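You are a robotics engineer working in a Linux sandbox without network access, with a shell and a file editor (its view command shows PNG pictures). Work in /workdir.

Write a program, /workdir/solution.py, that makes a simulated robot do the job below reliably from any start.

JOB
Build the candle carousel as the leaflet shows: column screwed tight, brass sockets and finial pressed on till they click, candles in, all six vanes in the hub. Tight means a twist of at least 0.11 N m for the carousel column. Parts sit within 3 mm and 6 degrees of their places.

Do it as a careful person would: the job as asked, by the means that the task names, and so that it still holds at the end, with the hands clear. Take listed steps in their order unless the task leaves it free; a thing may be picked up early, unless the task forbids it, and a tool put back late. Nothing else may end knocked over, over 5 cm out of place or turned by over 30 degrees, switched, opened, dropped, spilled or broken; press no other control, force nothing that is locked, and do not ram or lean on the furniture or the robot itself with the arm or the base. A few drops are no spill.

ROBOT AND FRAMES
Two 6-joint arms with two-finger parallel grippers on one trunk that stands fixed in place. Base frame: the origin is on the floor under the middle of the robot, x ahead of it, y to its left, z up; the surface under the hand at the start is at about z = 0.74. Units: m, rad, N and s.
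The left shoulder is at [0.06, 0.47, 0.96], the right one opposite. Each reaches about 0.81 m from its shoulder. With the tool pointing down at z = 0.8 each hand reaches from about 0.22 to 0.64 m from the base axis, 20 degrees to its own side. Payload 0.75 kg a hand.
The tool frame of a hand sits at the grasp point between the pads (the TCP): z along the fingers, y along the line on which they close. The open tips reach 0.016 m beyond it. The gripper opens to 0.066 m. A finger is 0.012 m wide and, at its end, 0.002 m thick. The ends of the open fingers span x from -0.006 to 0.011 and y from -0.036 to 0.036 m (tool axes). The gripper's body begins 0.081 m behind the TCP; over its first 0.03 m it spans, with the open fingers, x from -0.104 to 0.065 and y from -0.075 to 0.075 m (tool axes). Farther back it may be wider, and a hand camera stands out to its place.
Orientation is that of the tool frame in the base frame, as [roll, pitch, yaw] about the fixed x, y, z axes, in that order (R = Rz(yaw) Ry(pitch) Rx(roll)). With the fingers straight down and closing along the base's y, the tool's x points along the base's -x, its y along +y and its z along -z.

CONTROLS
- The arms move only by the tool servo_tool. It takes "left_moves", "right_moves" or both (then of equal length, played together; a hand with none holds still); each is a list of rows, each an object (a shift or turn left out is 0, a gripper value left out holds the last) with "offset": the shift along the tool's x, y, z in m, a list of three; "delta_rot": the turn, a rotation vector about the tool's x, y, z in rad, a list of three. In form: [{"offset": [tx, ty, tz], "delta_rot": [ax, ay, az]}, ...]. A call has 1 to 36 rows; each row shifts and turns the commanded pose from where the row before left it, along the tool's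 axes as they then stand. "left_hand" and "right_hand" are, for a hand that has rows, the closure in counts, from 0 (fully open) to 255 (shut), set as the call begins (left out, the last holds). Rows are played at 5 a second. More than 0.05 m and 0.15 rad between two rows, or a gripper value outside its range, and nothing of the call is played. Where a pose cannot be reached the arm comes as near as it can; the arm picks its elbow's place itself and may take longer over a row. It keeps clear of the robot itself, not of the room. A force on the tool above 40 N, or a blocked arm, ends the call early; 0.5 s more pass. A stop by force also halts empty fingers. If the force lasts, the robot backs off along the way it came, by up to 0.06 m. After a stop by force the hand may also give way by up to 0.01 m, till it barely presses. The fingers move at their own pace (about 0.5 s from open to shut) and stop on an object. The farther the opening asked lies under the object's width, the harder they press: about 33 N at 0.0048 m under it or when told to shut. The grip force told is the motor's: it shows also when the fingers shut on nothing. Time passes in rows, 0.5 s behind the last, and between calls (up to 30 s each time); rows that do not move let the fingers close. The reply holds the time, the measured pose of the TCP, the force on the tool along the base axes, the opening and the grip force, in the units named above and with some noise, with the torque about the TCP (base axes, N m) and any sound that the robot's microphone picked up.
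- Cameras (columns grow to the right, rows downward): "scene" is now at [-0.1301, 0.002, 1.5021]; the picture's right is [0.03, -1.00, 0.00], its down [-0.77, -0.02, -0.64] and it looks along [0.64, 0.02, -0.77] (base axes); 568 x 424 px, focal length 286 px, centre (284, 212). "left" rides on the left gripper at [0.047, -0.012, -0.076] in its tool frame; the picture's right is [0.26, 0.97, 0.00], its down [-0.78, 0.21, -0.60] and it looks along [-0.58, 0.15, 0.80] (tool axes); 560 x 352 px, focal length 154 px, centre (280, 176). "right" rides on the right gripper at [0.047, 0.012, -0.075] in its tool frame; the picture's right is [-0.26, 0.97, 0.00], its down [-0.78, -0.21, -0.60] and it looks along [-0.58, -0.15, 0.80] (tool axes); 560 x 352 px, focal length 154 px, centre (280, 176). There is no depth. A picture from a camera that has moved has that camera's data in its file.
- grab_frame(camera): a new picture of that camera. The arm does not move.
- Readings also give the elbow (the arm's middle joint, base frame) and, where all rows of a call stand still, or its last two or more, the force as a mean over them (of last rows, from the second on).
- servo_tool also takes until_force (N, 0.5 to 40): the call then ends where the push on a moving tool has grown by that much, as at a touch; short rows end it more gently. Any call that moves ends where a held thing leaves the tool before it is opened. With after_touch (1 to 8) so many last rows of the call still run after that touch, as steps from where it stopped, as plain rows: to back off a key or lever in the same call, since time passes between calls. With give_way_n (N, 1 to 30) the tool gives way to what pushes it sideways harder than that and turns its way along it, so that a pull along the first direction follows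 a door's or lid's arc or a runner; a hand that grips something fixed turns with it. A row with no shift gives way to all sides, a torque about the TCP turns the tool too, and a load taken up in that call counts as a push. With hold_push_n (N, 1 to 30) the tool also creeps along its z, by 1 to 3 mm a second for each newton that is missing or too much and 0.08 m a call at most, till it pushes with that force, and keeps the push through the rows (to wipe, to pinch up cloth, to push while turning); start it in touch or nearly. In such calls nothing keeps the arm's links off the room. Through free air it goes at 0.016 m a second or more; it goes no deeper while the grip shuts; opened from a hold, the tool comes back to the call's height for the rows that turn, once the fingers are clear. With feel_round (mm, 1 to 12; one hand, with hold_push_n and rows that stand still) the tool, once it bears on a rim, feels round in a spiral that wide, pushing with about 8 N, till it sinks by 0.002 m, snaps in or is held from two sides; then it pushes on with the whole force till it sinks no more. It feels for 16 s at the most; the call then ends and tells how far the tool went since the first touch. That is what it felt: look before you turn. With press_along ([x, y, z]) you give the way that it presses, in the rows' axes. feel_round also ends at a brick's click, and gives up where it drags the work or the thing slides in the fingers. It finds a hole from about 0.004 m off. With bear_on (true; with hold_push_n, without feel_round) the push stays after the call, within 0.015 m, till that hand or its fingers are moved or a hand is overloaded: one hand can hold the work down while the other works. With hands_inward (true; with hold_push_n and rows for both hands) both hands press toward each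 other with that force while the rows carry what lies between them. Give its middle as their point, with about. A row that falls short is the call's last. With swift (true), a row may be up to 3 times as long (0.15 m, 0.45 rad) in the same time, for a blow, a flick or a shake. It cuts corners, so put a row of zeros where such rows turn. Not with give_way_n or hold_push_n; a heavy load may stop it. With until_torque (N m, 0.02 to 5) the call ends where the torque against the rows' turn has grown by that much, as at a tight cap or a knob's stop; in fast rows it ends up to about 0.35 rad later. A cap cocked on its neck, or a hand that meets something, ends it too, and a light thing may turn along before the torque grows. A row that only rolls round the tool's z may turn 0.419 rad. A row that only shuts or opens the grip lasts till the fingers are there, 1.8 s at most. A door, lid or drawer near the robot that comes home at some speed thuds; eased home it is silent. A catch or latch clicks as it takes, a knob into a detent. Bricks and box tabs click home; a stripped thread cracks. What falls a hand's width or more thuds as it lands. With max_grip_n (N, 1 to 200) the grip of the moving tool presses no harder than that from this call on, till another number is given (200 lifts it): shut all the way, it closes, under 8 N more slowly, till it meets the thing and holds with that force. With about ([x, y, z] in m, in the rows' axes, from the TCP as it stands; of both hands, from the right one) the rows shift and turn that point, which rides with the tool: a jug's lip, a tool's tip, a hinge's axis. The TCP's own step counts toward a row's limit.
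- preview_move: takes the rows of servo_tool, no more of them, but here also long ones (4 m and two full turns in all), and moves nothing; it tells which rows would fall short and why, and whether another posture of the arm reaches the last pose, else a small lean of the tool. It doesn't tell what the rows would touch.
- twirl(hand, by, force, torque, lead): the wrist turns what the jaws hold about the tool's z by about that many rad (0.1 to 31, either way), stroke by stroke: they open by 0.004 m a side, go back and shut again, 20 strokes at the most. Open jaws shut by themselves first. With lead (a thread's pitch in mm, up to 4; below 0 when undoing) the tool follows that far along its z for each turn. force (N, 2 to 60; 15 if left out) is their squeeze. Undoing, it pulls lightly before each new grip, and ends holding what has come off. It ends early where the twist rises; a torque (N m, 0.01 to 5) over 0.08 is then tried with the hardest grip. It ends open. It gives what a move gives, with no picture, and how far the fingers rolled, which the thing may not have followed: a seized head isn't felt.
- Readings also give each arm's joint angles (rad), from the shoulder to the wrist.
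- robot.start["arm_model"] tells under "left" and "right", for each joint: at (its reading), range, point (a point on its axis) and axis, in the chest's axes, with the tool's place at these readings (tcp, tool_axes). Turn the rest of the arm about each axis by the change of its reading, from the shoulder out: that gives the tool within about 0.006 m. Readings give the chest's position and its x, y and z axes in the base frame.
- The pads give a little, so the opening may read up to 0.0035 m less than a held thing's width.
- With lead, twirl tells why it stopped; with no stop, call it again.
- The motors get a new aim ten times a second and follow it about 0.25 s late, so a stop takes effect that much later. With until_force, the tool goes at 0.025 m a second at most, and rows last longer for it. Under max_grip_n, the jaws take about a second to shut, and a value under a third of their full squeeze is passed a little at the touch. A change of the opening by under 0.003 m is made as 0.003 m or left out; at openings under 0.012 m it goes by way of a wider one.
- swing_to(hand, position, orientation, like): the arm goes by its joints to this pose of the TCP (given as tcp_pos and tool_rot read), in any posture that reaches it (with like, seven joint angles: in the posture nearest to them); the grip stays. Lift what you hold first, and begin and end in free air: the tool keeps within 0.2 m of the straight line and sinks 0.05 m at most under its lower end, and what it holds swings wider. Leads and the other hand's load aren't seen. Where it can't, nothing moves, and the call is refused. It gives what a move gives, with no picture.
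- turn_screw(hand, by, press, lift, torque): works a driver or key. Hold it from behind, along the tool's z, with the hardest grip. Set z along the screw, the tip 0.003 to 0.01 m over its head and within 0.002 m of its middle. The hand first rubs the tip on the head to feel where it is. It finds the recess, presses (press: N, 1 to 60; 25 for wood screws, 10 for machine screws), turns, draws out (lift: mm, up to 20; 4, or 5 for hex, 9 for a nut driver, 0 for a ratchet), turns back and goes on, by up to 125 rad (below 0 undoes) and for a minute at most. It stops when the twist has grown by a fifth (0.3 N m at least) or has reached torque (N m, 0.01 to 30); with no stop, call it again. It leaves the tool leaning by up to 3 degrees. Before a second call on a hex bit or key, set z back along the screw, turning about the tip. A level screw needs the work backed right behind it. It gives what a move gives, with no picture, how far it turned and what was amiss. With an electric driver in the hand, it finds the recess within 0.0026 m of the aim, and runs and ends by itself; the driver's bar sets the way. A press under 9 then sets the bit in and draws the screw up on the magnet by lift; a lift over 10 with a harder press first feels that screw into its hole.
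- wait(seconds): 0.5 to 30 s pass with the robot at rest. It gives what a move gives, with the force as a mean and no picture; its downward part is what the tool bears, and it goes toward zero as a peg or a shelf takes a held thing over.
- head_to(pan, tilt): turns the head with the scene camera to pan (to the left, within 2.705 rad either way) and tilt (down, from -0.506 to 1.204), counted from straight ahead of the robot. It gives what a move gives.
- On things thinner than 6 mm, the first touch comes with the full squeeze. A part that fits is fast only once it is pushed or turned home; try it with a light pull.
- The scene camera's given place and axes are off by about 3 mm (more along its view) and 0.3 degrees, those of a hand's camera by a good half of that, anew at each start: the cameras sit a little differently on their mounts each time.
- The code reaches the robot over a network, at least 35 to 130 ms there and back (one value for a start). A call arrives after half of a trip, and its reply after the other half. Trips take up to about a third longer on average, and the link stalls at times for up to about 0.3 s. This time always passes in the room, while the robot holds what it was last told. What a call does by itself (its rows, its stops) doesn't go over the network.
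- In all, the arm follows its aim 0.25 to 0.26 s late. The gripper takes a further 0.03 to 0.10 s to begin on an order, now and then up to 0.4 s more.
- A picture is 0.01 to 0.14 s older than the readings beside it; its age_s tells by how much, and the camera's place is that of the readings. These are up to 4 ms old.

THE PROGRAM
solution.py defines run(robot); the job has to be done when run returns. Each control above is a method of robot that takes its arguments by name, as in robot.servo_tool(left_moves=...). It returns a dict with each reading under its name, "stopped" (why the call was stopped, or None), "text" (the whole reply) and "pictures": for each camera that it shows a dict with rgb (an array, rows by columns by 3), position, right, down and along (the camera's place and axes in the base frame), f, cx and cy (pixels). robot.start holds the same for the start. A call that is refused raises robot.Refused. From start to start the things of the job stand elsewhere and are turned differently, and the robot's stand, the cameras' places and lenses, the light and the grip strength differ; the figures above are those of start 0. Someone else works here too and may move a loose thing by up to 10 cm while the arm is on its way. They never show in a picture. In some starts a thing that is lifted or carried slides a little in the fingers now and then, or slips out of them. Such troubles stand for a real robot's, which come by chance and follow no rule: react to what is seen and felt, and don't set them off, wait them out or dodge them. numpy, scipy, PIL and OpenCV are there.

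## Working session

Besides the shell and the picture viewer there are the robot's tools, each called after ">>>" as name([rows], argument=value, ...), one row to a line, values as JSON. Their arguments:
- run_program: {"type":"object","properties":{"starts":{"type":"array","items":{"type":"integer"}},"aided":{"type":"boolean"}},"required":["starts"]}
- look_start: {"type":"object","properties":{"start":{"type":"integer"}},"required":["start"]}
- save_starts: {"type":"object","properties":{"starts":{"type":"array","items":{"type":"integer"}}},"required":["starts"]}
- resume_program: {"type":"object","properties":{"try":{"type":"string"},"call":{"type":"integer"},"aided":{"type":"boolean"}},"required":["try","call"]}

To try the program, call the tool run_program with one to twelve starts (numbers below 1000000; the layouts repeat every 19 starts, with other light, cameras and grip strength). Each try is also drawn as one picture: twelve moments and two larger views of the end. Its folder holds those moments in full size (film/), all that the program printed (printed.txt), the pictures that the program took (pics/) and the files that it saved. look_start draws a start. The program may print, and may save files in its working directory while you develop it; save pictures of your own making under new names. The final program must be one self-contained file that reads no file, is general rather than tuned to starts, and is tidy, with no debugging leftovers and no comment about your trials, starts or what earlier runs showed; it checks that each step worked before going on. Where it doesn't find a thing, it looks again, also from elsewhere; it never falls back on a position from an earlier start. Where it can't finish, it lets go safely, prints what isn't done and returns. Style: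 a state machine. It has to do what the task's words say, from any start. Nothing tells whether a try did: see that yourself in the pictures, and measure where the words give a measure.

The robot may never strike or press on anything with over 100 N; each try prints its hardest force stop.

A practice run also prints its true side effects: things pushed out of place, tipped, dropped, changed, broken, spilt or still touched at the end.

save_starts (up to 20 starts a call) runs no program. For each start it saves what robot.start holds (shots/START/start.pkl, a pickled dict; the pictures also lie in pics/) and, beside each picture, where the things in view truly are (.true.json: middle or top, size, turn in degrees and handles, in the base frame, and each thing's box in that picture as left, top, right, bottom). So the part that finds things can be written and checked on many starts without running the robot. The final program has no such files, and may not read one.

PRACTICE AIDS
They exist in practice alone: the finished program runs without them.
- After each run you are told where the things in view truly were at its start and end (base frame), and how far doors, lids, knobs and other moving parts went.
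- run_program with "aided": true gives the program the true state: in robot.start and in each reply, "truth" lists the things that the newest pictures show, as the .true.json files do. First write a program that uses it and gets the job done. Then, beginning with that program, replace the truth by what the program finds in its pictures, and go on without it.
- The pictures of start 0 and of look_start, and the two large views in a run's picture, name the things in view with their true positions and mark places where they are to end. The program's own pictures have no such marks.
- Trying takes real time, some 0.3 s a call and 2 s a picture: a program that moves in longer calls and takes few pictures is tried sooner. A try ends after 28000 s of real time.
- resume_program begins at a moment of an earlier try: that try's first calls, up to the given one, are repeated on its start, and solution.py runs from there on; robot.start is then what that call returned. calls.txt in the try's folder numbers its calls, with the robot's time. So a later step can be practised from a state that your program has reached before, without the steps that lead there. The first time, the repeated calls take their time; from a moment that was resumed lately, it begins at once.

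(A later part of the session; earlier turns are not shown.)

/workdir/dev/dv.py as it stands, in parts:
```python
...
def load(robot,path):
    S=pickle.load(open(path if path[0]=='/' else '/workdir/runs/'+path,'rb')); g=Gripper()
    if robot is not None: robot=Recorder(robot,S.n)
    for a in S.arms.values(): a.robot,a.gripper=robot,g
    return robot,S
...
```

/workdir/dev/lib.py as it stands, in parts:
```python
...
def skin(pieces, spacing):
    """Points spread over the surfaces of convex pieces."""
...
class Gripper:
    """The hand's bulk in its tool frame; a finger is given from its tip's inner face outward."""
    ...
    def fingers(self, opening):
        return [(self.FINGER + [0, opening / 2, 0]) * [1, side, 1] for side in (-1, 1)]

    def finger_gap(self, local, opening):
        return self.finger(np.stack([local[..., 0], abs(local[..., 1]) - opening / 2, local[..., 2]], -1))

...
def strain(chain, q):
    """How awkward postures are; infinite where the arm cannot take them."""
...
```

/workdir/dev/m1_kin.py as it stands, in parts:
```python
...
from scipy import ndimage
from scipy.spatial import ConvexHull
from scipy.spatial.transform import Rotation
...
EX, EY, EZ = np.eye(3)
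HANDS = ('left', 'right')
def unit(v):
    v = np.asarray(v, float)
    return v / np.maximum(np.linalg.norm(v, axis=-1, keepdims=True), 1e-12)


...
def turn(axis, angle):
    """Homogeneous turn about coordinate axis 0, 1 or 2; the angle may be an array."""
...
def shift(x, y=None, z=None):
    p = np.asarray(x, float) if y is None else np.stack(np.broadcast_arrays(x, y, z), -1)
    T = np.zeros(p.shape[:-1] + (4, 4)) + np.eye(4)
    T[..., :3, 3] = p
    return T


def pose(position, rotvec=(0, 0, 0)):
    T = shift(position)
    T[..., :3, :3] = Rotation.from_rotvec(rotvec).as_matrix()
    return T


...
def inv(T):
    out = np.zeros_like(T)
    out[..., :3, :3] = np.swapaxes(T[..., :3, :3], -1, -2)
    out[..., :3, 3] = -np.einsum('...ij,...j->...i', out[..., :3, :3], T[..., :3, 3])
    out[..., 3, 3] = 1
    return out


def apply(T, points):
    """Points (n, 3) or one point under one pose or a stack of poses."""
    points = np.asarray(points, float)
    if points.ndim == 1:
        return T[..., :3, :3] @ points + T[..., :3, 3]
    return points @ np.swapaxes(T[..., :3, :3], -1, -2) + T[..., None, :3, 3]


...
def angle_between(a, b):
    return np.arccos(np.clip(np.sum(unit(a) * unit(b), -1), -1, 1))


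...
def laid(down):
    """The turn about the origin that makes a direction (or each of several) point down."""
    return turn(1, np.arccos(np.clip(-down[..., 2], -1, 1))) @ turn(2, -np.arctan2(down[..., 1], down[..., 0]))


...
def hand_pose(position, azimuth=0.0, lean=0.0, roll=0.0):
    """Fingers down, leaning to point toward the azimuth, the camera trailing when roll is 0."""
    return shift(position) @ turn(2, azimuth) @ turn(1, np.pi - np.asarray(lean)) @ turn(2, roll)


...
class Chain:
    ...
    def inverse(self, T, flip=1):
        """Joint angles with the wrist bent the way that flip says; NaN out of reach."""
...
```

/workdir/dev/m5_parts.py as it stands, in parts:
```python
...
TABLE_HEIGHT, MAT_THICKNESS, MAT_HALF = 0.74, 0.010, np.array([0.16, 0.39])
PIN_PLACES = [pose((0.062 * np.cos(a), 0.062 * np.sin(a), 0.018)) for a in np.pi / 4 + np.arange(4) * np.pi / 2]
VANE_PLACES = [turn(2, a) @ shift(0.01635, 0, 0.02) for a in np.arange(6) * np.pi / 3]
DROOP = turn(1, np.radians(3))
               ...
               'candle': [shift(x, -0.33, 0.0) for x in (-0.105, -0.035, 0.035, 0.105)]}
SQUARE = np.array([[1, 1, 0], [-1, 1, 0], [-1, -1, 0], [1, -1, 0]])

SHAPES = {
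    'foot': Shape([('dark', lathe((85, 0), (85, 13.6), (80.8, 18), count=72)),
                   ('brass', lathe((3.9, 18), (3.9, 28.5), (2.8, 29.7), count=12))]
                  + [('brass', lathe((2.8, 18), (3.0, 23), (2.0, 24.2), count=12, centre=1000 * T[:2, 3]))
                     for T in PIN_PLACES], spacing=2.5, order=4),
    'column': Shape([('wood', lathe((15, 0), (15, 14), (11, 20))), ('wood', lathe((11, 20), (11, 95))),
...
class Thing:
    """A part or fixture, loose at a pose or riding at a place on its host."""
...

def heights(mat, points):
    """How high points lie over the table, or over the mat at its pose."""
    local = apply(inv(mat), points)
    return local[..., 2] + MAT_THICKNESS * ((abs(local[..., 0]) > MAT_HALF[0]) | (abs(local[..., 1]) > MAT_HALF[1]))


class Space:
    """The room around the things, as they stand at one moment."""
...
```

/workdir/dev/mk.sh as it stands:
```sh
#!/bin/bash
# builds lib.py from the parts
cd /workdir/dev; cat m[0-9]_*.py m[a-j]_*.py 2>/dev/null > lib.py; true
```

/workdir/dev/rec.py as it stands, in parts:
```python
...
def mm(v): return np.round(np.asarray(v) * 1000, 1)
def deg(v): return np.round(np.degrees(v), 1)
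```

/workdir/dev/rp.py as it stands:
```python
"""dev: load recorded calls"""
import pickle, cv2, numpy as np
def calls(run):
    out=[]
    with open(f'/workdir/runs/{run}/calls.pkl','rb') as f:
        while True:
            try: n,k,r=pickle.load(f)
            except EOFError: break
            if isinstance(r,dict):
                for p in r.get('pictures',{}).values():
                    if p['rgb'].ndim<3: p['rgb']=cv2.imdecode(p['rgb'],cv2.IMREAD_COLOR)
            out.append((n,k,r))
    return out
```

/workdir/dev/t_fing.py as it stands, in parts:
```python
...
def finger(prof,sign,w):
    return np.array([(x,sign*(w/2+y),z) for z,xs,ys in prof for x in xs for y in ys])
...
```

```bash
cd /workdir/dev; cp /tmp/D_0*.pkl data/; cat > m9_plan.py <<'EOF'

# ---------------------------------------------------------------- planning

class Handling:
    """How one kind of part is held, lifted and set down. Lengths are given in mm, angles in degrees.

    holds: (pose between the pads in the part's frame, width, cost for mounting)
    rests: (direction that points down, cost) for setting it down between two grips
    """

    def __init__(self, holds, depth, steepest, rise, rests=(), squeeze=200, room=14):
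        self.holds, self.depth, self.steepest, self.rests = holds, depth / 1000, steepest, rests
        self.rise, self.squeeze, self.room = rise / 1000, squeeze, room / 1000


def at(x, z, roll=0, yaw=0):
    return turn(2, np.radians(yaw)) @ shift(x / 1000, 0, z / 1000) @ turn(0, np.radians(roll))


def tipped(degrees):
    return np.array([np.sin(np.radians(degrees)), 0, -np.cos(np.radians(degrees))])


HANDLING = {
    'foot': Handling([(at(0, 25, yaw=yaw), 8, 0) for yaw in range(0, 90, 15)], 4, 50, 12),
    'column': Handling([(at(0, 45), 22, 0), (at(0, 70), 22, 0.4), (at(0, 124), 18, 1.5)], 7, 90, 30,
                       [(tipped(91.2), 0.5), (-EZ, 1.5)]),
    'socket': Handling([(at(0, 18), 19.7, 0), (at(0, 2.5), 18, np.inf)], 4, 30, 25,
                       [(-EZ, 0), (tipped(57.2), 0.5), (tipped(109.4), 0.5)]),
    'candle': Handling([(at(0, 34), 13, 0), (at(0, 50), 13, 0.3)], 5, 60, 30, [(-EZ, 0.5), (tipped(90), 1)], squeeze=15),
    'hub': Handling([(at(0, 12), 47.7, 0)], 4, 40, 55, [(-EZ, 0), (EX, 2)], room=18),
    'vane': Handling([(at(14, 5.5), 9.8, 0), (at(25, 5.5), 9.8, 0.7), (at(25, 5.75, roll=90), 11.5, 4)], 4, 45, 28,
                     [((0.17, 0.47, -0.87), 0), ((0, -0.6, -0.8), 0.5), ((0.12, 0.74, -0.66), 1), ((-0.11, 0.99, -0.07), 2),
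                      ((0, -0.22, 0.98), 3), ((-0.1, 0.8, 0.6), 3)]),
    'finial': Handling([(at(0, 8), 15.2, 0)], 4, 45, 40, [(-EZ, 0), (tipped(90), 1)]),
}


class Grips:
    """The tool poses for holding one kind of part, by class and by spin about the part's axis.
    The class stays the same while the part is held; the spin is free, as the part looks the same."""

    def __init__(self, gripper, kind):
        shape, handling = SHAPES[kind], HANDLING[kind]
        pitches = range(0, 181, 15) if shape.order != 1 else range(-170, 181, 10)
        pads, rows = shift(handling.depth * EZ - Gripper.TIP), []
        for (hold, width, cost), pitch, side in itertools.product(handling.holds, pitches, (0, 1)):
            G = hold @ hand_pose(np.zeros(3), 0, np.radians(pitch), np.pi * side) @ pads
            local = apply(inv(G), shape.skin)
            if gripper.body(local).min() > 0.005 and gripper.finger_gap(local, width / 1000 + 0.003).min() > 0:
                steepness = abs(pitch) / handling.steepest
                rows.append((G, width / 1000, cost + 0.1 * side + steepness ** 2 if steepness <= 1 else np.inf))
        poses, self.widths, self.mounting = map(np.array, zip(*rows))
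        spins = shape.order or 24
        self.poses = turn(2, 2 * np.pi * np.arange(spins) / spins) @ poses[:, None]
        self.openings = np.minimum(self.widths + handling.room, Gripper.WIDEST)
        self.outlines = np.array([np.vstack([finger[:4] for finger in gripper.fingers(opening)] + [gripper.bulk])
                                  for opening in self.openings])


class Leg:
    """One carry: a hand takes a part with a grip and brings it to a pose, which may be its goal."""

    def __init__(self, hand, grip, width, opening, target, final, cost):
        self.hand, self.grip, self.width, self.opening = hand, grip, width, opening
        self.target, self.final, self.cost = target, final, cost


class Planner:
    """Finds the cheapest chain of carries that brings a part to a goal, setting it down twice at most."""

    BACK, EXTRA_LEG = 0.04, 2.5

    def __init__(self, rig, gripper, rng):
        self.chains, self.rng = [rig.chain[hand] for hand in HANDS], rng
        self.grips = {kind: Grips(gripper, kind) for kind in HANDLING}

    def stops(self, kind, tools):
        """The poses that must be in reach with these: themselves, backed off, and lifted."""
        return np.array([tools, tools @ shift(0, 0, -self.BACK), shift(0, 0, HANDLING[kind].rise) @ tools])

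    def reach_costs(self, kind, poses, mat):
        """How awkward each grip is for each hand, with the part at each pose."""
        grips = self.grips[kind]
        costs = np.full((len(poses), 2) + grips.poses.shape[:2], np.inf, np.float32)
        p, c, s = np.nonzero(np.einsum('pi,csi->pcs', poses[:, 2, :3], grips.poses[..., :3, 2]) < 0.1)
        tools = poses[p] @ grips.poses[c, s]
        clear = np.concatenate([heights(mat, apply(tools[k:k + 9000], grips.outlines[c[k:k + 9000]])).min(1) > 0
                                for k in range(0, len(tools) + 1, 9000)])
        p, c, s, tools = p[clear], c[clear], s[clear], tools[clear]
        slant = 0.6 * (np.arccos(-tools[:, 2, 2].clip(-1, 1)) / 0.8) ** 2 + 2 * tools[:, 2, 1] ** 2
        for k, chain in enumerate(self.chains):
            costs[p, k, c, s] = strain(chain, chain.inverse(self.stops(kind, tools))).mean(0) + slant
        return costs

    def crowding(self, kind, space, chain, tool, width, opening):
        """The cost of the little room that the hand has on its way to and from a grip."""
        gap = np.inf
        for size, tools in ((opening, tool @ shift(0, 0, np.linspace(0, -self.BACK, 4))),
                            (width, shift(0, 0, np.array([0, 0.5, 1]) * HANDLING[kind].rise) @ tool)):
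            for gap in itertools.accumulate(space.gaps(chain, chain.inverse(tools), size), min, initial=gap):
                if gap < 0.0009:
                    return np.inf
        return (0.0015 / gap) ** 2

    def resting_places(self, kind, space, most=700):
        """Poses on the mat with room around them, and their costs."""
        shape, handling = SHAPES[kind], HANDLING[kind]
        downs, costs = map(np.array, zip(*handling.rests))
        n = 12 * most
        choice = self.rng.integers(len(downs), size=n)
        poses = turn(2, self.rng.uniform(-np.pi, np.pi, n)) @ laid(unit(downs))[choice]
        spots = self.rng.uniform(-1, 1, (n, 2)) * MAT_HALF - apply(poses, shape.middle)[:, :2]
        poses = shift(*spots.T, -(poses[:, 2, :3] @ shape.corners.T).min(1)) @ poses
        outline = apply(poses, shape.skin[::len(shape.skin) // 25])[..., :2]
        gaps = cKDTree(apply(inv(space.mat), space.points)[:, :2]).query(outline, distance_upper_bound=0.08)[0].min(1)
        keep = np.flatnonzero((gaps > 0.018) & np.all(abs(outline) < MAT_HALF, (1, 2)))[:most]
        return space.mat @ poses[keep], costs[choice[keep]] + 0.02 / gaps[keep]

    def plan(self, thing, goal, here, there=None, favour=None):
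        """The first carry toward a goal, or None. Given the room as it is going to be (`there`),
        the part is only set aside, to where it can be taken from then."""
        kind, T = thing.kind, thing.T
        if not thing.shape.order:
            T = T @ turn(2, np.arctan2(T[2, 1], T[2, 0]))
        poses, extra = np.array([T, goal]), np.zeros(0)
        costs = self.reach_costs(kind, poses, here.mat)
        if favour is not None:
            tools = T @ self.grips[kind].poses
            costs[0] -= 1.0 * (np.einsum('csij,ij->cs', tools[..., :3, :3], favour[:3, :3]) > 2.95)
        checked = set()
        steps, cost = (None, np.inf) if there else self.cheapest(kind, poses, costs, extra, checked, here, here)
        if cost > self.EXTRA_LEG + 1.5 and HANDLING[kind].rests and np.isfinite(costs[0]).any():
            places, extra = self.resting_places(kind, there or here)
            poses, costs = np.vstack([poses, places]), np.vstack([costs, self.reach_costs(kind, places, here.mat)])
            steps, cost = self.cheapest(kind, poses, costs, extra + self.EXTRA_LEG, checked, here, there or here)
        if steps is None:
            return None
        grips, ((_, k, c, s), (p, _, _, spin)) = self.grips[kind], steps[:2]
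        self.steps = steps, poses, costs
        return Leg(HANDS[k], inv(thing.T) @ T @ grips.poses[c, s], grips.widths[c], grips.openings[c],
                   poses[p] @ grips.poses[c, spin], p == 1, cost)

    def cheapest(self, kind, poses, costs, extra, checked, here, there):
        """Steps (pose, hand, class, spin) from pose 0 to pose 1. Room is checked only for steps that look best."""
        grips, best = self.grips[kind], costs.min(-1)
        for _ in range(3000):
            holding, lying = [best[1] + grips.mounting], [np.full(len(extra), np.inf)]
            for _ in range(2):
                lying.append((best[2:] + holding[-1]).min((1, 2)) + extra)
                via = (best[2:] + lying[-1][:, None, None]).min(0, initial=np.inf)
                holding.append(np.minimum(holding[0], via))
            if there is not here:
                holding[2] = via
            cost = np.min(best[0] + holding[2])
            if not np.isfinite(cost):
                break
            steps, p = [], 0
            for level in (2, 1, 0):
                k, c = np.unravel_index(np.argmin(best[p] + holding[level]), best[p].shape)
                direct = grips.mounting[c] if level < 2 or there is here else np.inf
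                after = int(np.argmin(best[:, k, c] + np.r_[np.inf, direct, lying[level]]))
                steps += [(n, k, c, costs[n, k, c].argmin()) for n in (p, after)]
                p = after
                if p == 1:
                    break
            due = sorted(set(steps) - checked)
            if not due:
                return steps, cost
            for p, k, c, s in due:
                checked.add((p, k, c, s))
                costs[p, k, c, s] += self.crowding(kind, there if p else here, self.chains[k], poses[p] @ grips.poses[c, s],
                                                   grips.widths[c], grips.openings[c])
                best[p, k, c] = costs[p, k, c].min()
                if not np.isfinite(costs[p, k, c, s]):
                    break
        return None, np.inf
EOF
sed -i 's/from scipy.spatial import ConvexHull$/from scipy.spatial import ConvexHull, cKDTree/' m1_kin.py
python3 - <<'EOF'
s=open('/workdir/dev/m5_parts.py').read()
s=s.replace('''SQUARE = np''','''SLOTS = {'column': ('foot', [shift(0, 0, 0.018)]), 'socket': ('foot', PIN_PLACES), 'candle': ('socket', [shift(0, 0, 0.0103)]),
         'hub': ('column', [shift(0, 0, 0.14)]), 'vane': ('hub', [T @ DROOP for T in VANE_PLACES]),
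         'finial': ('column', [shift(0, 0, 0.166)])}
SQUARE = np''')
s=s.replace('''def heights(mat''','''def carousel(T):
    """The finished carousel on a foot at T, in the order of building."""
    parts = [Thing('foot', T)]
    for kind, (host_kind, places) in SLOTS.items():
        parts += [Thing(kind, place, host) for host in parts if host.kind == host_kind for place in places]
    return parts


def heights(mat''')
open('/workdir/dev/m5_parts.py','w').write(s)
EOF
./mk.sh; cat > t_site.py <<'EOF'
from dv import *
run='027_start0'
_,S=load(None,f'/workdir/dev/data/S_{run}.pkl'); g=Gripper(); rng=np.random.default_rng(0); t0=time.time(); P=Planner(S.rig,g,rng); print(time.time()-t0,{k:v.poses.shape[:2] for k,v in P.grips.items()})
mat=Thing('mat',shift(.45,-.1,.751)); sh=S.rig.chain['right'].shoulder
for yaw in (0,45):
  for d in (.40,.44,.48,.51,.54,.57):
    az=.75; T=shift(sh[0]+d*np.cos(az),sh[1]+d*np.sin(az),.751)@turn(2,az+np.radians(yaw)); parts=carousel(T); o=[]; t0=time.time()
    for i,t in enumerate(parts[1:],1):
        sp=Space(g,mat,[p for j,p in enumerate(parts) if j<i or (p.kind==t.kind and j!=i)]); poses=np.array([t.T,t.T]); c=P.reach_costs(t.kind,poses,mat.T); c[:,0]=np.inf; c[0,1]=0
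        st,cost=P.cheapest(t.kind,poses,c,np.zeros(0),{(0,1,a,0) for a in range(300)},sp,sp)
        o.append(f"{t.kind[:2]}{cost:.1f}"+(f"/{deg(angle_between(P.grips[t.kind].poses[st[1][2],0,:3,2],-EZ)):.0f}" if st else ''))
    print(yaw,d,*o,f'{time.time()-t0:.1f}s')
EOF
python3 t_site.py
```

```text
Traceback (most recent call last):
  File "/workdir/dev/t_site.py", line 3, in <module>
    _,S=load(None,f'/workdir/dev/data/S_{run}.pkl'); g=Gripper(); rng=np.random.default_rng(0); t0=time.time(); P=Planner(S.rig,g,rng); print(time.time()-t0,{k:v.poses.shape[:2] for k,v in P.grips.items()})
                                                                                                                  ~~~~~~~^^^^^^^^^^^^^
  File "/workdir/dev/lib.py", line 1415, in __init__
    self.grips = {kind: Grips(gripper, kind) for kind in HANDLING}
                        ~~~~~^^^^^^^^^^^^^^^
  File "/workdir/dev/lib.py", line 1392, in __init__
    poses, self.widths, self.mounting = map(np.array, zip(*rows))
    ^^^^^^^^^^^^^^^^^^^^^^^^^^^^^^^^^
ValueError: not enough values to unpack (expected 3, got 0)
```

```bash
cd /workdir/dev; cat > t_x.py <<'EOF'
from dv import *
g=Gripper()
for kind,h in HANDLING.items():
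    sh=SHAPES[kind]; hold,width,_=h.holds[0]; o=[]
    for pitch in (0,30,60,90):
        G=hold@hand_pose(np.zeros(3),0,np.radians(pitch),0)@shift(h.depth*EZ-Gripper.TIP); l=apply(inv(G),sh.skin); fg=g.finger_gap(l,width/1000+.003)
        o.append((mm(g.body(l).min()),mm(fg.min()),mm(sh.skin[fg.argmin()])))
    print(kind,*[x for r in o for x in r])
EOF
python3 t_x.py
```

```text
foot 40.0 2.2 [-0.  -3.9 25.9] 40.0 1.7 [-1.4 -8.1 18. ] 18.0 2.0 [-1.4 -8.1 18. ] 3.0 -12.0 [-70.2  25.9  18. ]
column -21.7 2.0 [ -4.2 -10.2  40.7] 0.0 2.0 [-2.1 10.8 40.7] 34.2 2.0 [  4.5 -10.   40.7] 40.0 2.0 [  4.5 -10.   40.7]
socket 40.0 2.0 [-3.8 -9.1 14. ] 40.0 2.0 [-3.8 -9.1 14. ] 40.0 2.0 [-1.1 -9.7 12.7] 40.0 1.0 [ -8.3 -12.5   9.3]
candle 40.0 2.0 [-1.5 -6.3 31.5] 40.0 2.0 [-1.5 -6.3 31.5] 40.0 2.0 [ 0.9 -6.4 29.5] 40.0 2.0 [ 0.9 -6.4 29.5]
hub 40.0 -1.0 [  1.1 -26.9  12.7] 40.0 -1.2 [  1.1 -26.9  12.7] 40.0 -1.2 [ 0.  27.6 12.7] 40.0 -1.2 [ 0.  27.6 10. ]
vane 40.0 2.0 [ 9.  -4.9  3.5] 40.0 2.0 [12.9 -4.9  4.5] 40.0 2.0 [12.9 -4.9  4.5] 40.0 2.0 [14.8 -4.9  4.5]
finial 40.0 2.0 [-2.9 -7.   3.8] 40.0 2.0 [-2.9 -7.   3.8] 40.0 2.0 [-2.9 -7.   3.8] 40.0 2.0 [ 0.2 -7.6  2.6]
```

```bash
cd /workdir/dev; sed -i "s/Handling(\[(at(0, 12), 47.7, 0)\]/Handling([(at(0, 12, yaw=90), 47.7, 0)]/" m9_plan.py; ./mk.sh; python3 t_site.py
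```

```text
0.07895588874816895 {'foot': (60, 4), 'column': (60, 24), 'socket': (20, 24), 'candle': (52, 24), 'hub': (26, 6), 'vane': (160, 1), 'finial': (26, 24)}
0 0.4 co0.8/30 so0.4/0 so0.3/0 so0.3/0 so0.4/0 ca0.1/0 ca0.1/0 ca0.1/0 ca0.1/0 hu0.0/0 va0.3/0 va0.2/0 va0.3/0 va0.3/0 va0.3/0 va0.3/0 fiinf 0.7s
0 0.44 co0.8/30 so0.4/0 so0.3/0 so0.3/0 so0.4/0 ca0.1/0 ca0.1/0 ca0.1/0 ca0.1/0 hu0.0/0 va0.3/0 va0.2/0 va0.3/0 va0.3/0 va0.3/0 va0.3/0 fiinf 0.8s
0 0.48 co0.8/30 so0.4/0 so0.3/0 so0.3/0 so0.4/0 ca0.1/0 ca0.1/0 ca0.1/0 ca0.1/0 hu0.0/0 va0.3/0 va0.2/0 va0.3/0 va0.3/0 va0.3/0 va0.3/0 fiinf 0.7s
0 0.51 co0.8/30 so0.4/0 so0.3/0 so0.3/0 so0.4/0 ca0.1/0 ca0.1/0 ca0.1/0 ca0.1/0 hu0.0/0 va0.3/10 va0.3/0 va0.3/0 va0.3/0 va0.3/0 va0.3/0 fiinf 0.7s
0 0.54 co0.8/30 so0.5/15 so0.3/0 so0.3/0 so0.5/15 ca0.3/15 ca0.1/0 ca0.1/0 ca0.3/15 hu0.1/0 va0.5/10 va0.5/10 va0.3/0 va0.3/0 va0.3/0 va0.5/10 fiinf 0.6s
0 0.57 co0.8/30 so1.4/30 so0.3/0 so0.3/0 so1.4/30 ca0.6/30 ca0.1/0 ca0.1/0 ca0.6/30 hu0.2/15 va0.6/20 va0.9/20 va0.5/10 va0.3/0 va0.5/10 va0.9/20 fiinf 0.5s
45 0.4 co0.8/30 so0.3/0 so0.3/0 so0.3/0 so0.4/0 ca0.1/0 ca0.1/0 ca0.1/0 ca0.2/0 hu0.0/0 va0.3/0 va0.3/0 va0.3/0 va0.3/0 va0.3/0 va0.3/0 fiinf 0.8s
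45 0.44 co0.8/30 so0.3/0 so0.3/0 so0.3/0 so0.4/0 ca0.1/0 ca0.1/0 ca0.1/0 ca0.2/0 hu0.0/0 va0.3/0 va0.3/0 va0.3/0 va0.3/0 va0.3/0 va0.3/0 fiinf 0.8s
45 0.48 co0.8/30 so0.3/0 so0.3/0 so0.3/0 so0.4/0 ca0.1/0 ca0.1/0 ca0.1/0 ca0.2/0 hu0.0/0 va0.3/0 va0.3/0 va0.3/0 va0.3/0 va0.3/0 va0.3/0 fiinf 0.8s
45 0.51 co0.8/30 so0.3/0 so0.3/0 so0.3/0 so0.4/0 ca0.1/0 ca0.1/0 ca0.1/0 ca0.2/0 hu0.0/0 va0.4/10 va0.3/0 va0.3/0 va0.3/0 va0.3/0 va0.3/10 fiinf 0.7s
45 0.54 co0.8/30 so0.3/0 so0.3/0 so0.3/0 soinf ca0.1/0 ca0.1/0 ca0.1/0 ca1.8/45 hu0.1/0 va0.5/10 va0.3/0 va0.3/0 va0.3/0 va0.5/10 va0.5/10 fiinf 0.8s
45 0.57 co0.8/30 so0.3/15 so0.3/0 so0.3/15 soinf ca0.2/15 ca0.1/0 ca0.2/15 cainf hu0.2/15 va0.7/20 va0.8/10 va0.3/0 va0.4/0 va1.3/20 va0.6/20 fiinf 0.6s
```

```bash
cd /workdir/dev; grep -l "snap\|force=(0,0,-\|bear(" p*.py; tail -22 p2.py | cut -c1-260; echo ----; tail -14 p7.py | cut -c1-260; grep -rh "snap" ../runs/01*/printed.txt | head -3; df -h /workdir /tmp | tail -2; du -sh ../runs; cat rp.py sheet.py
```

```text
p1.py
p2.py
p5.py
    ims=[draw(v1,[(sh,T2)],2,size=100),draw(v2,[(sh,f.T)],2,size=100)]
    goal=S.foot@shift(0,0,.018)@turn(2,np.radians(100)); W=goal@inv(H); V=[]
    travel(arm,shift(0,0,0.06)@W,height=0.96,rest=2); V.append(arm.look())
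    f=refine(sh,arm.T@H,V,spread=(0.002,0.05)); print('held',show(H),'->',show(inv(arm.T)@f.T),f.score); H=inv(arm.T)@f.T
    ims.append(draw(V[-1],[(sh,f.T),(SHAPES['foot'],S.foot)],2,size=100))
    f=refine(SHAPES['foot'],S.foot,V+[v for v in S.V if v.camera=='right'],stiffness=FLAT); print('foot',show(f.T),f.score); S.foot=shift(f.T[:3,3])
    goal=S.foot@shift(0,0,.018)@turn(2,np.radians(100)); W=goal@inv(H)
    print('miss',mm(arm.arrive(shift(0,0,0.04)@W,shift(0,0,0.016)@W,0.0005,H[:3,3])))
    V.append(arm.look()); status(arm,H,goal)
    ims.append(draw(V[-1],[(sh,arm.T@H),(SHAPES['foot'],S.foot)],4,goal[:3,3],size=50))
    S.H=H; S.W=W; S.goal=goal; save(S,'hover.pkl')
    for z in (0.012,0.009,0.006,0.003,0.0):
        arm.bear(shift(0,0,z)@W,point=H[:3,3],rest=3); status(arm,H,goal,z)
    v=arm.look(); f=refine(sh,arm.T@H,[v],spread=(0.002,0.05)); print('rel',show(inv(goal)@f.T),f.score)
    ims.append(draw(v,[(sh,f.T),(SHAPES['foot'],S.foot)],4,goal[:3,3],size=50))
    save(S,'on.pkl')
    for a in (-0.3,-0.6):
        arm.glide(turned(W,[0,0,a],goal[:3,3]),rest=2); status(arm,H,goal,a)
    v=arm.look(); f=refine(sh,arm.T@H,[v],spread=(0.002,0.05)); print('rel',show(inv(goal)@f.T),f.score)
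    ims.append(draw(v,[(sh,f.T),(SHAPES['foot'],S.foot)],4,goal[:3,3],size=50))
    sheet(ims,3,'a.png')
    save(S)
----
        q=c.inverse(shift(0,0,z)@W); q[5]=to
        J=arm.rates(p)[:3]; a1=q+arm.play.mean(0); a1[1]=q[1]+arm.play[1,1]+F*-J[2,1]/265
        a0=c.inverse(arm.aim); a0=a0+c.offsets(a0)
        arm.send(arm.rows(a0+np.linspace(0,1,n+1)[1:,None]*(a1-a0))+[{'offset':[0,0,0]}]*2); arm.goal=arm.q
        return a1[5]-arm.q[5]
    for stroke in range(3):
        for a in np.arange(q0[5]+.6,2.9,.6):
            z=(arm.T@H)[2,3]-goal[2,3]
            lag=roll(a,z,6,4); v=arm.look(); 
            r=robot.grab_frame(camera='scene'); tr={t['name']:t for t in r.get('truth',[])}
            print(f'q6 {a:.2f} lag {lag*1000:.1f} off',mm((arm.T@H)[:3,3]-goal[:3,3]),'F',arm.force,'M',arm.reply['right_wrist_torque'][2],[(tr[n]['centre'][2],tr[n]['yaw']) for n in ('carousel foot','carousel column') if n in tr])
        save(S,f's{stroke}.pkl'); z=(arm.T@H)[2,3]-goal[2,3]
        roll(a,z,0,1); arm.rest(3,opening=.034); roll(q0[5],z,0,20); arm.goal=arm.q; arm.settle(shift(0,0,z)@W,within=(.0007,.002,.02)); arm.rest(5,opening=0)
    save(S)
   [84 servo_tool t=125.8] heard: snap
/dev/vda        252G  3.8G   78G   5% /
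/dev/vda        252G  3.8G   78G   5% /
1.7G	../runs
"""dev: load recorded calls"""
import pickle, cv2, numpy as np
def calls(run):
    out=[]
    with open(f'/workdir/runs/{run}/calls.pkl','rb') as f:
        while True:
            try: n,k,r=pickle.load(f)
            except EOFError: break
            if isinstance(r,dict):
                for p in r.get('pictures',{}).values():
                    if p['rgb'].ndim<3: p['rgb']=cv2.imdecode(p['rgb'],cv2.IMREAD_COLOR)
            out.append((n,k,r))
    return out
import sys,pickle,cv2,numpy as np
def pics(run,tag=None):
    log=pickle.load(open(f'/workdir/runs/{run}/log.pkl','rb'))
    out=[]
    last=None
    for t,r,c in log:
        if 'left_tcp_pos' in r: last=r
        if t.startswith('pic') and (tag is None or t[4:]==tag):
            for k,p in r['pictures'].items():
                p=dict(p); p['r']={k:v for k,v in (last or {}).items() if k!='pictures'}; p['cmd']=c; p['cam']=k; p['tag']=t[4:]; out.append(p)
    return out
def sheet(ims,cols,path,scale=1,labels=None):
    ims=[cv2.resize(np.ascontiguousarray(i),None,fx=scale,fy=scale,interpolation=cv2.INTER_CUBIC) for i in ims]
    H=max(i.shape[0] for i in ims);W=max(i.shape[1] for i in ims)
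    rows=(len(ims)+cols-1)//cols; S=np.zeros((rows*H,cols*W,3),np.uint8)
    for k,i in enumerate(ims):
        y,x=k//cols*H,k%cols*W; S[y:y+i.shape[0],x:x+i.shape[1]]=i
        cv2.putText(S,str(k if labels is None else labels[k]),(x+3,y+16),0,0.55,(0,255,255),2)
    cv2.imwrite(path,S[...,::-1])
```

```bash
cd /workdir/dev; tail -9 p1.py | cut -c1-260; f=$(grep -rl "snap" ../runs/01*/printed.txt | head -1); tail -14 $f | cut -c1-200; grep -rhE "stop|Stop" ../runs/0*/printed.txt | cut -c1-260 | sed 's/\[[0-9]* [a-z_]* t=[0-9.]*\]//' | sort | uniq | head -8
```

```text
        arm.bear(shift(0,0,z)@W,point=H0[:3,3],rest=3); status(arm,H0,goal,z)
    V=[arm.look()]
    for F in (5,10,15,20,25,30):
        arm.bear(W,(0,0,-F),point=H0[:3,3],rest=3); status(arm,H0,goal,F)
    V.append(arm.look())
    arm.bear(W,rest=1); arm.rest(3,opening=0.04); arm.glide(shift(0,0,0.03)@W,rest=2); V.append(arm.look())
    f=refine(SHAPES['socket'],goal,V[-1:]); print('end',show(inv(goal)@f.T),f.score)
    sheet([draw(v,[(SHAPES['socket'],goal),(SHAPES['foot'],S.foot)],4,goal[:3,3],50) for v in V],3,'end.png')
    save(S)
saved hover.pkl at call 74
0.006 n 75 off [-0.6 -0.8  4.6] tilt [-0.3 -0.   0.4] F [-1.67 -1.92  2.97] w 0.0182
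0.003 n 76 off [-0.5 -0.6  4. ] tilt [-0.3 -0.1  0.4] F [-3.75 -4.31  6.72] w 0.0182
0.0 n 77 off [-0.1 -0.3  3.6] tilt [-0.2 -0.2  0.4] F [-4.33 -4.46  9.91] w 0.0182
-0.003 n 78 off [0.4 0.2 3.1] tilt [ 0.  -0.3  0.4] F [-5.51 -5.22 11.93] w 0.0182
5 n 80 off [0.5 0.3 2.9] tilt [ 0.  -0.3  0.5] F [-3.68 -3.52 13.18] w 0.0182
10 n 81 off [0.5 0.4 1.9] tilt [ 0.  -0.3  0.5] F [-2.72 -2.96 15.14] w 0.0182
15 n 82 off [0.6 0.4 1.6] tilt [ 0.  -0.3  0.5] F [ 1.29  1.05 18.47] w 0.0182
20 n 83 off [ 0.4 -0.1  1.2] tilt [ 0.1 -0.2  0.5] F [ 3.    1.38 20.17] w 0.0182
   [84 servo_tool t=125.8] heard: snap
25 n 84 off [-0.6 -0.7 -1.8] tilt [-0.1  0.   0.5] F [ 5.45  4.69 20.89] w 0.0182
30 n 85 off [-0.5 -0.8 -2.1] tilt [-0.1 -0.1  0.2] F [ 6.66  5.14 29.8 ] w 0.0182
end [ 0.5  1.4 -1. ] ypr[-0.  -3.8  1.7] 0.6690819224327932
saved state.pkl at call 90
    fingers rolled: 0.052 | strokes: 3 | stopped: the arm has no room for the strokes
    stopped: the force on the tool changed by as much as was asked; the commanded pose is now the measured one | fingers rolled: 1.798 | strokes: 2
['stopped', 'text', 't', 'left_tcp_pos', 'left_tool_rot', 'left_ft_force', 'left_wrist_torque', 'left_gripper_width', 'left_grip_force', 'left_joint angles', 'left_elbow', 'right_tcp_pos', 'right_tool_rot', 'right_ft_force', 'right_wrist_torque', 'right_grippe
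until    t 123.3 pos [ 0.4185 -0.1021  0.7702] err [-1.5 -2.1 45.2] [-0.7  0.6  0.1] dq [   1.  126.  -23.  -70. -118.   74.] F [1.6, 2.4, 0.9] ["stopped in row 5 (right hand): the force on the tool changed by as much as was asked; the commanded pose now lies 
until    t 90.8 pos [ 0.4197 -0.1011  0.7721] err [-0.3 -1.1 47.1] [-0.3  0.4 -0.1] dq [  1.  91.  -1.  -2. -99.   2.] F [-1.0, -1.0, 2.5] ["stopped in row 5 (right hand): the force on the tool changed by as much as was asked; the commanded pose now lies on th
```

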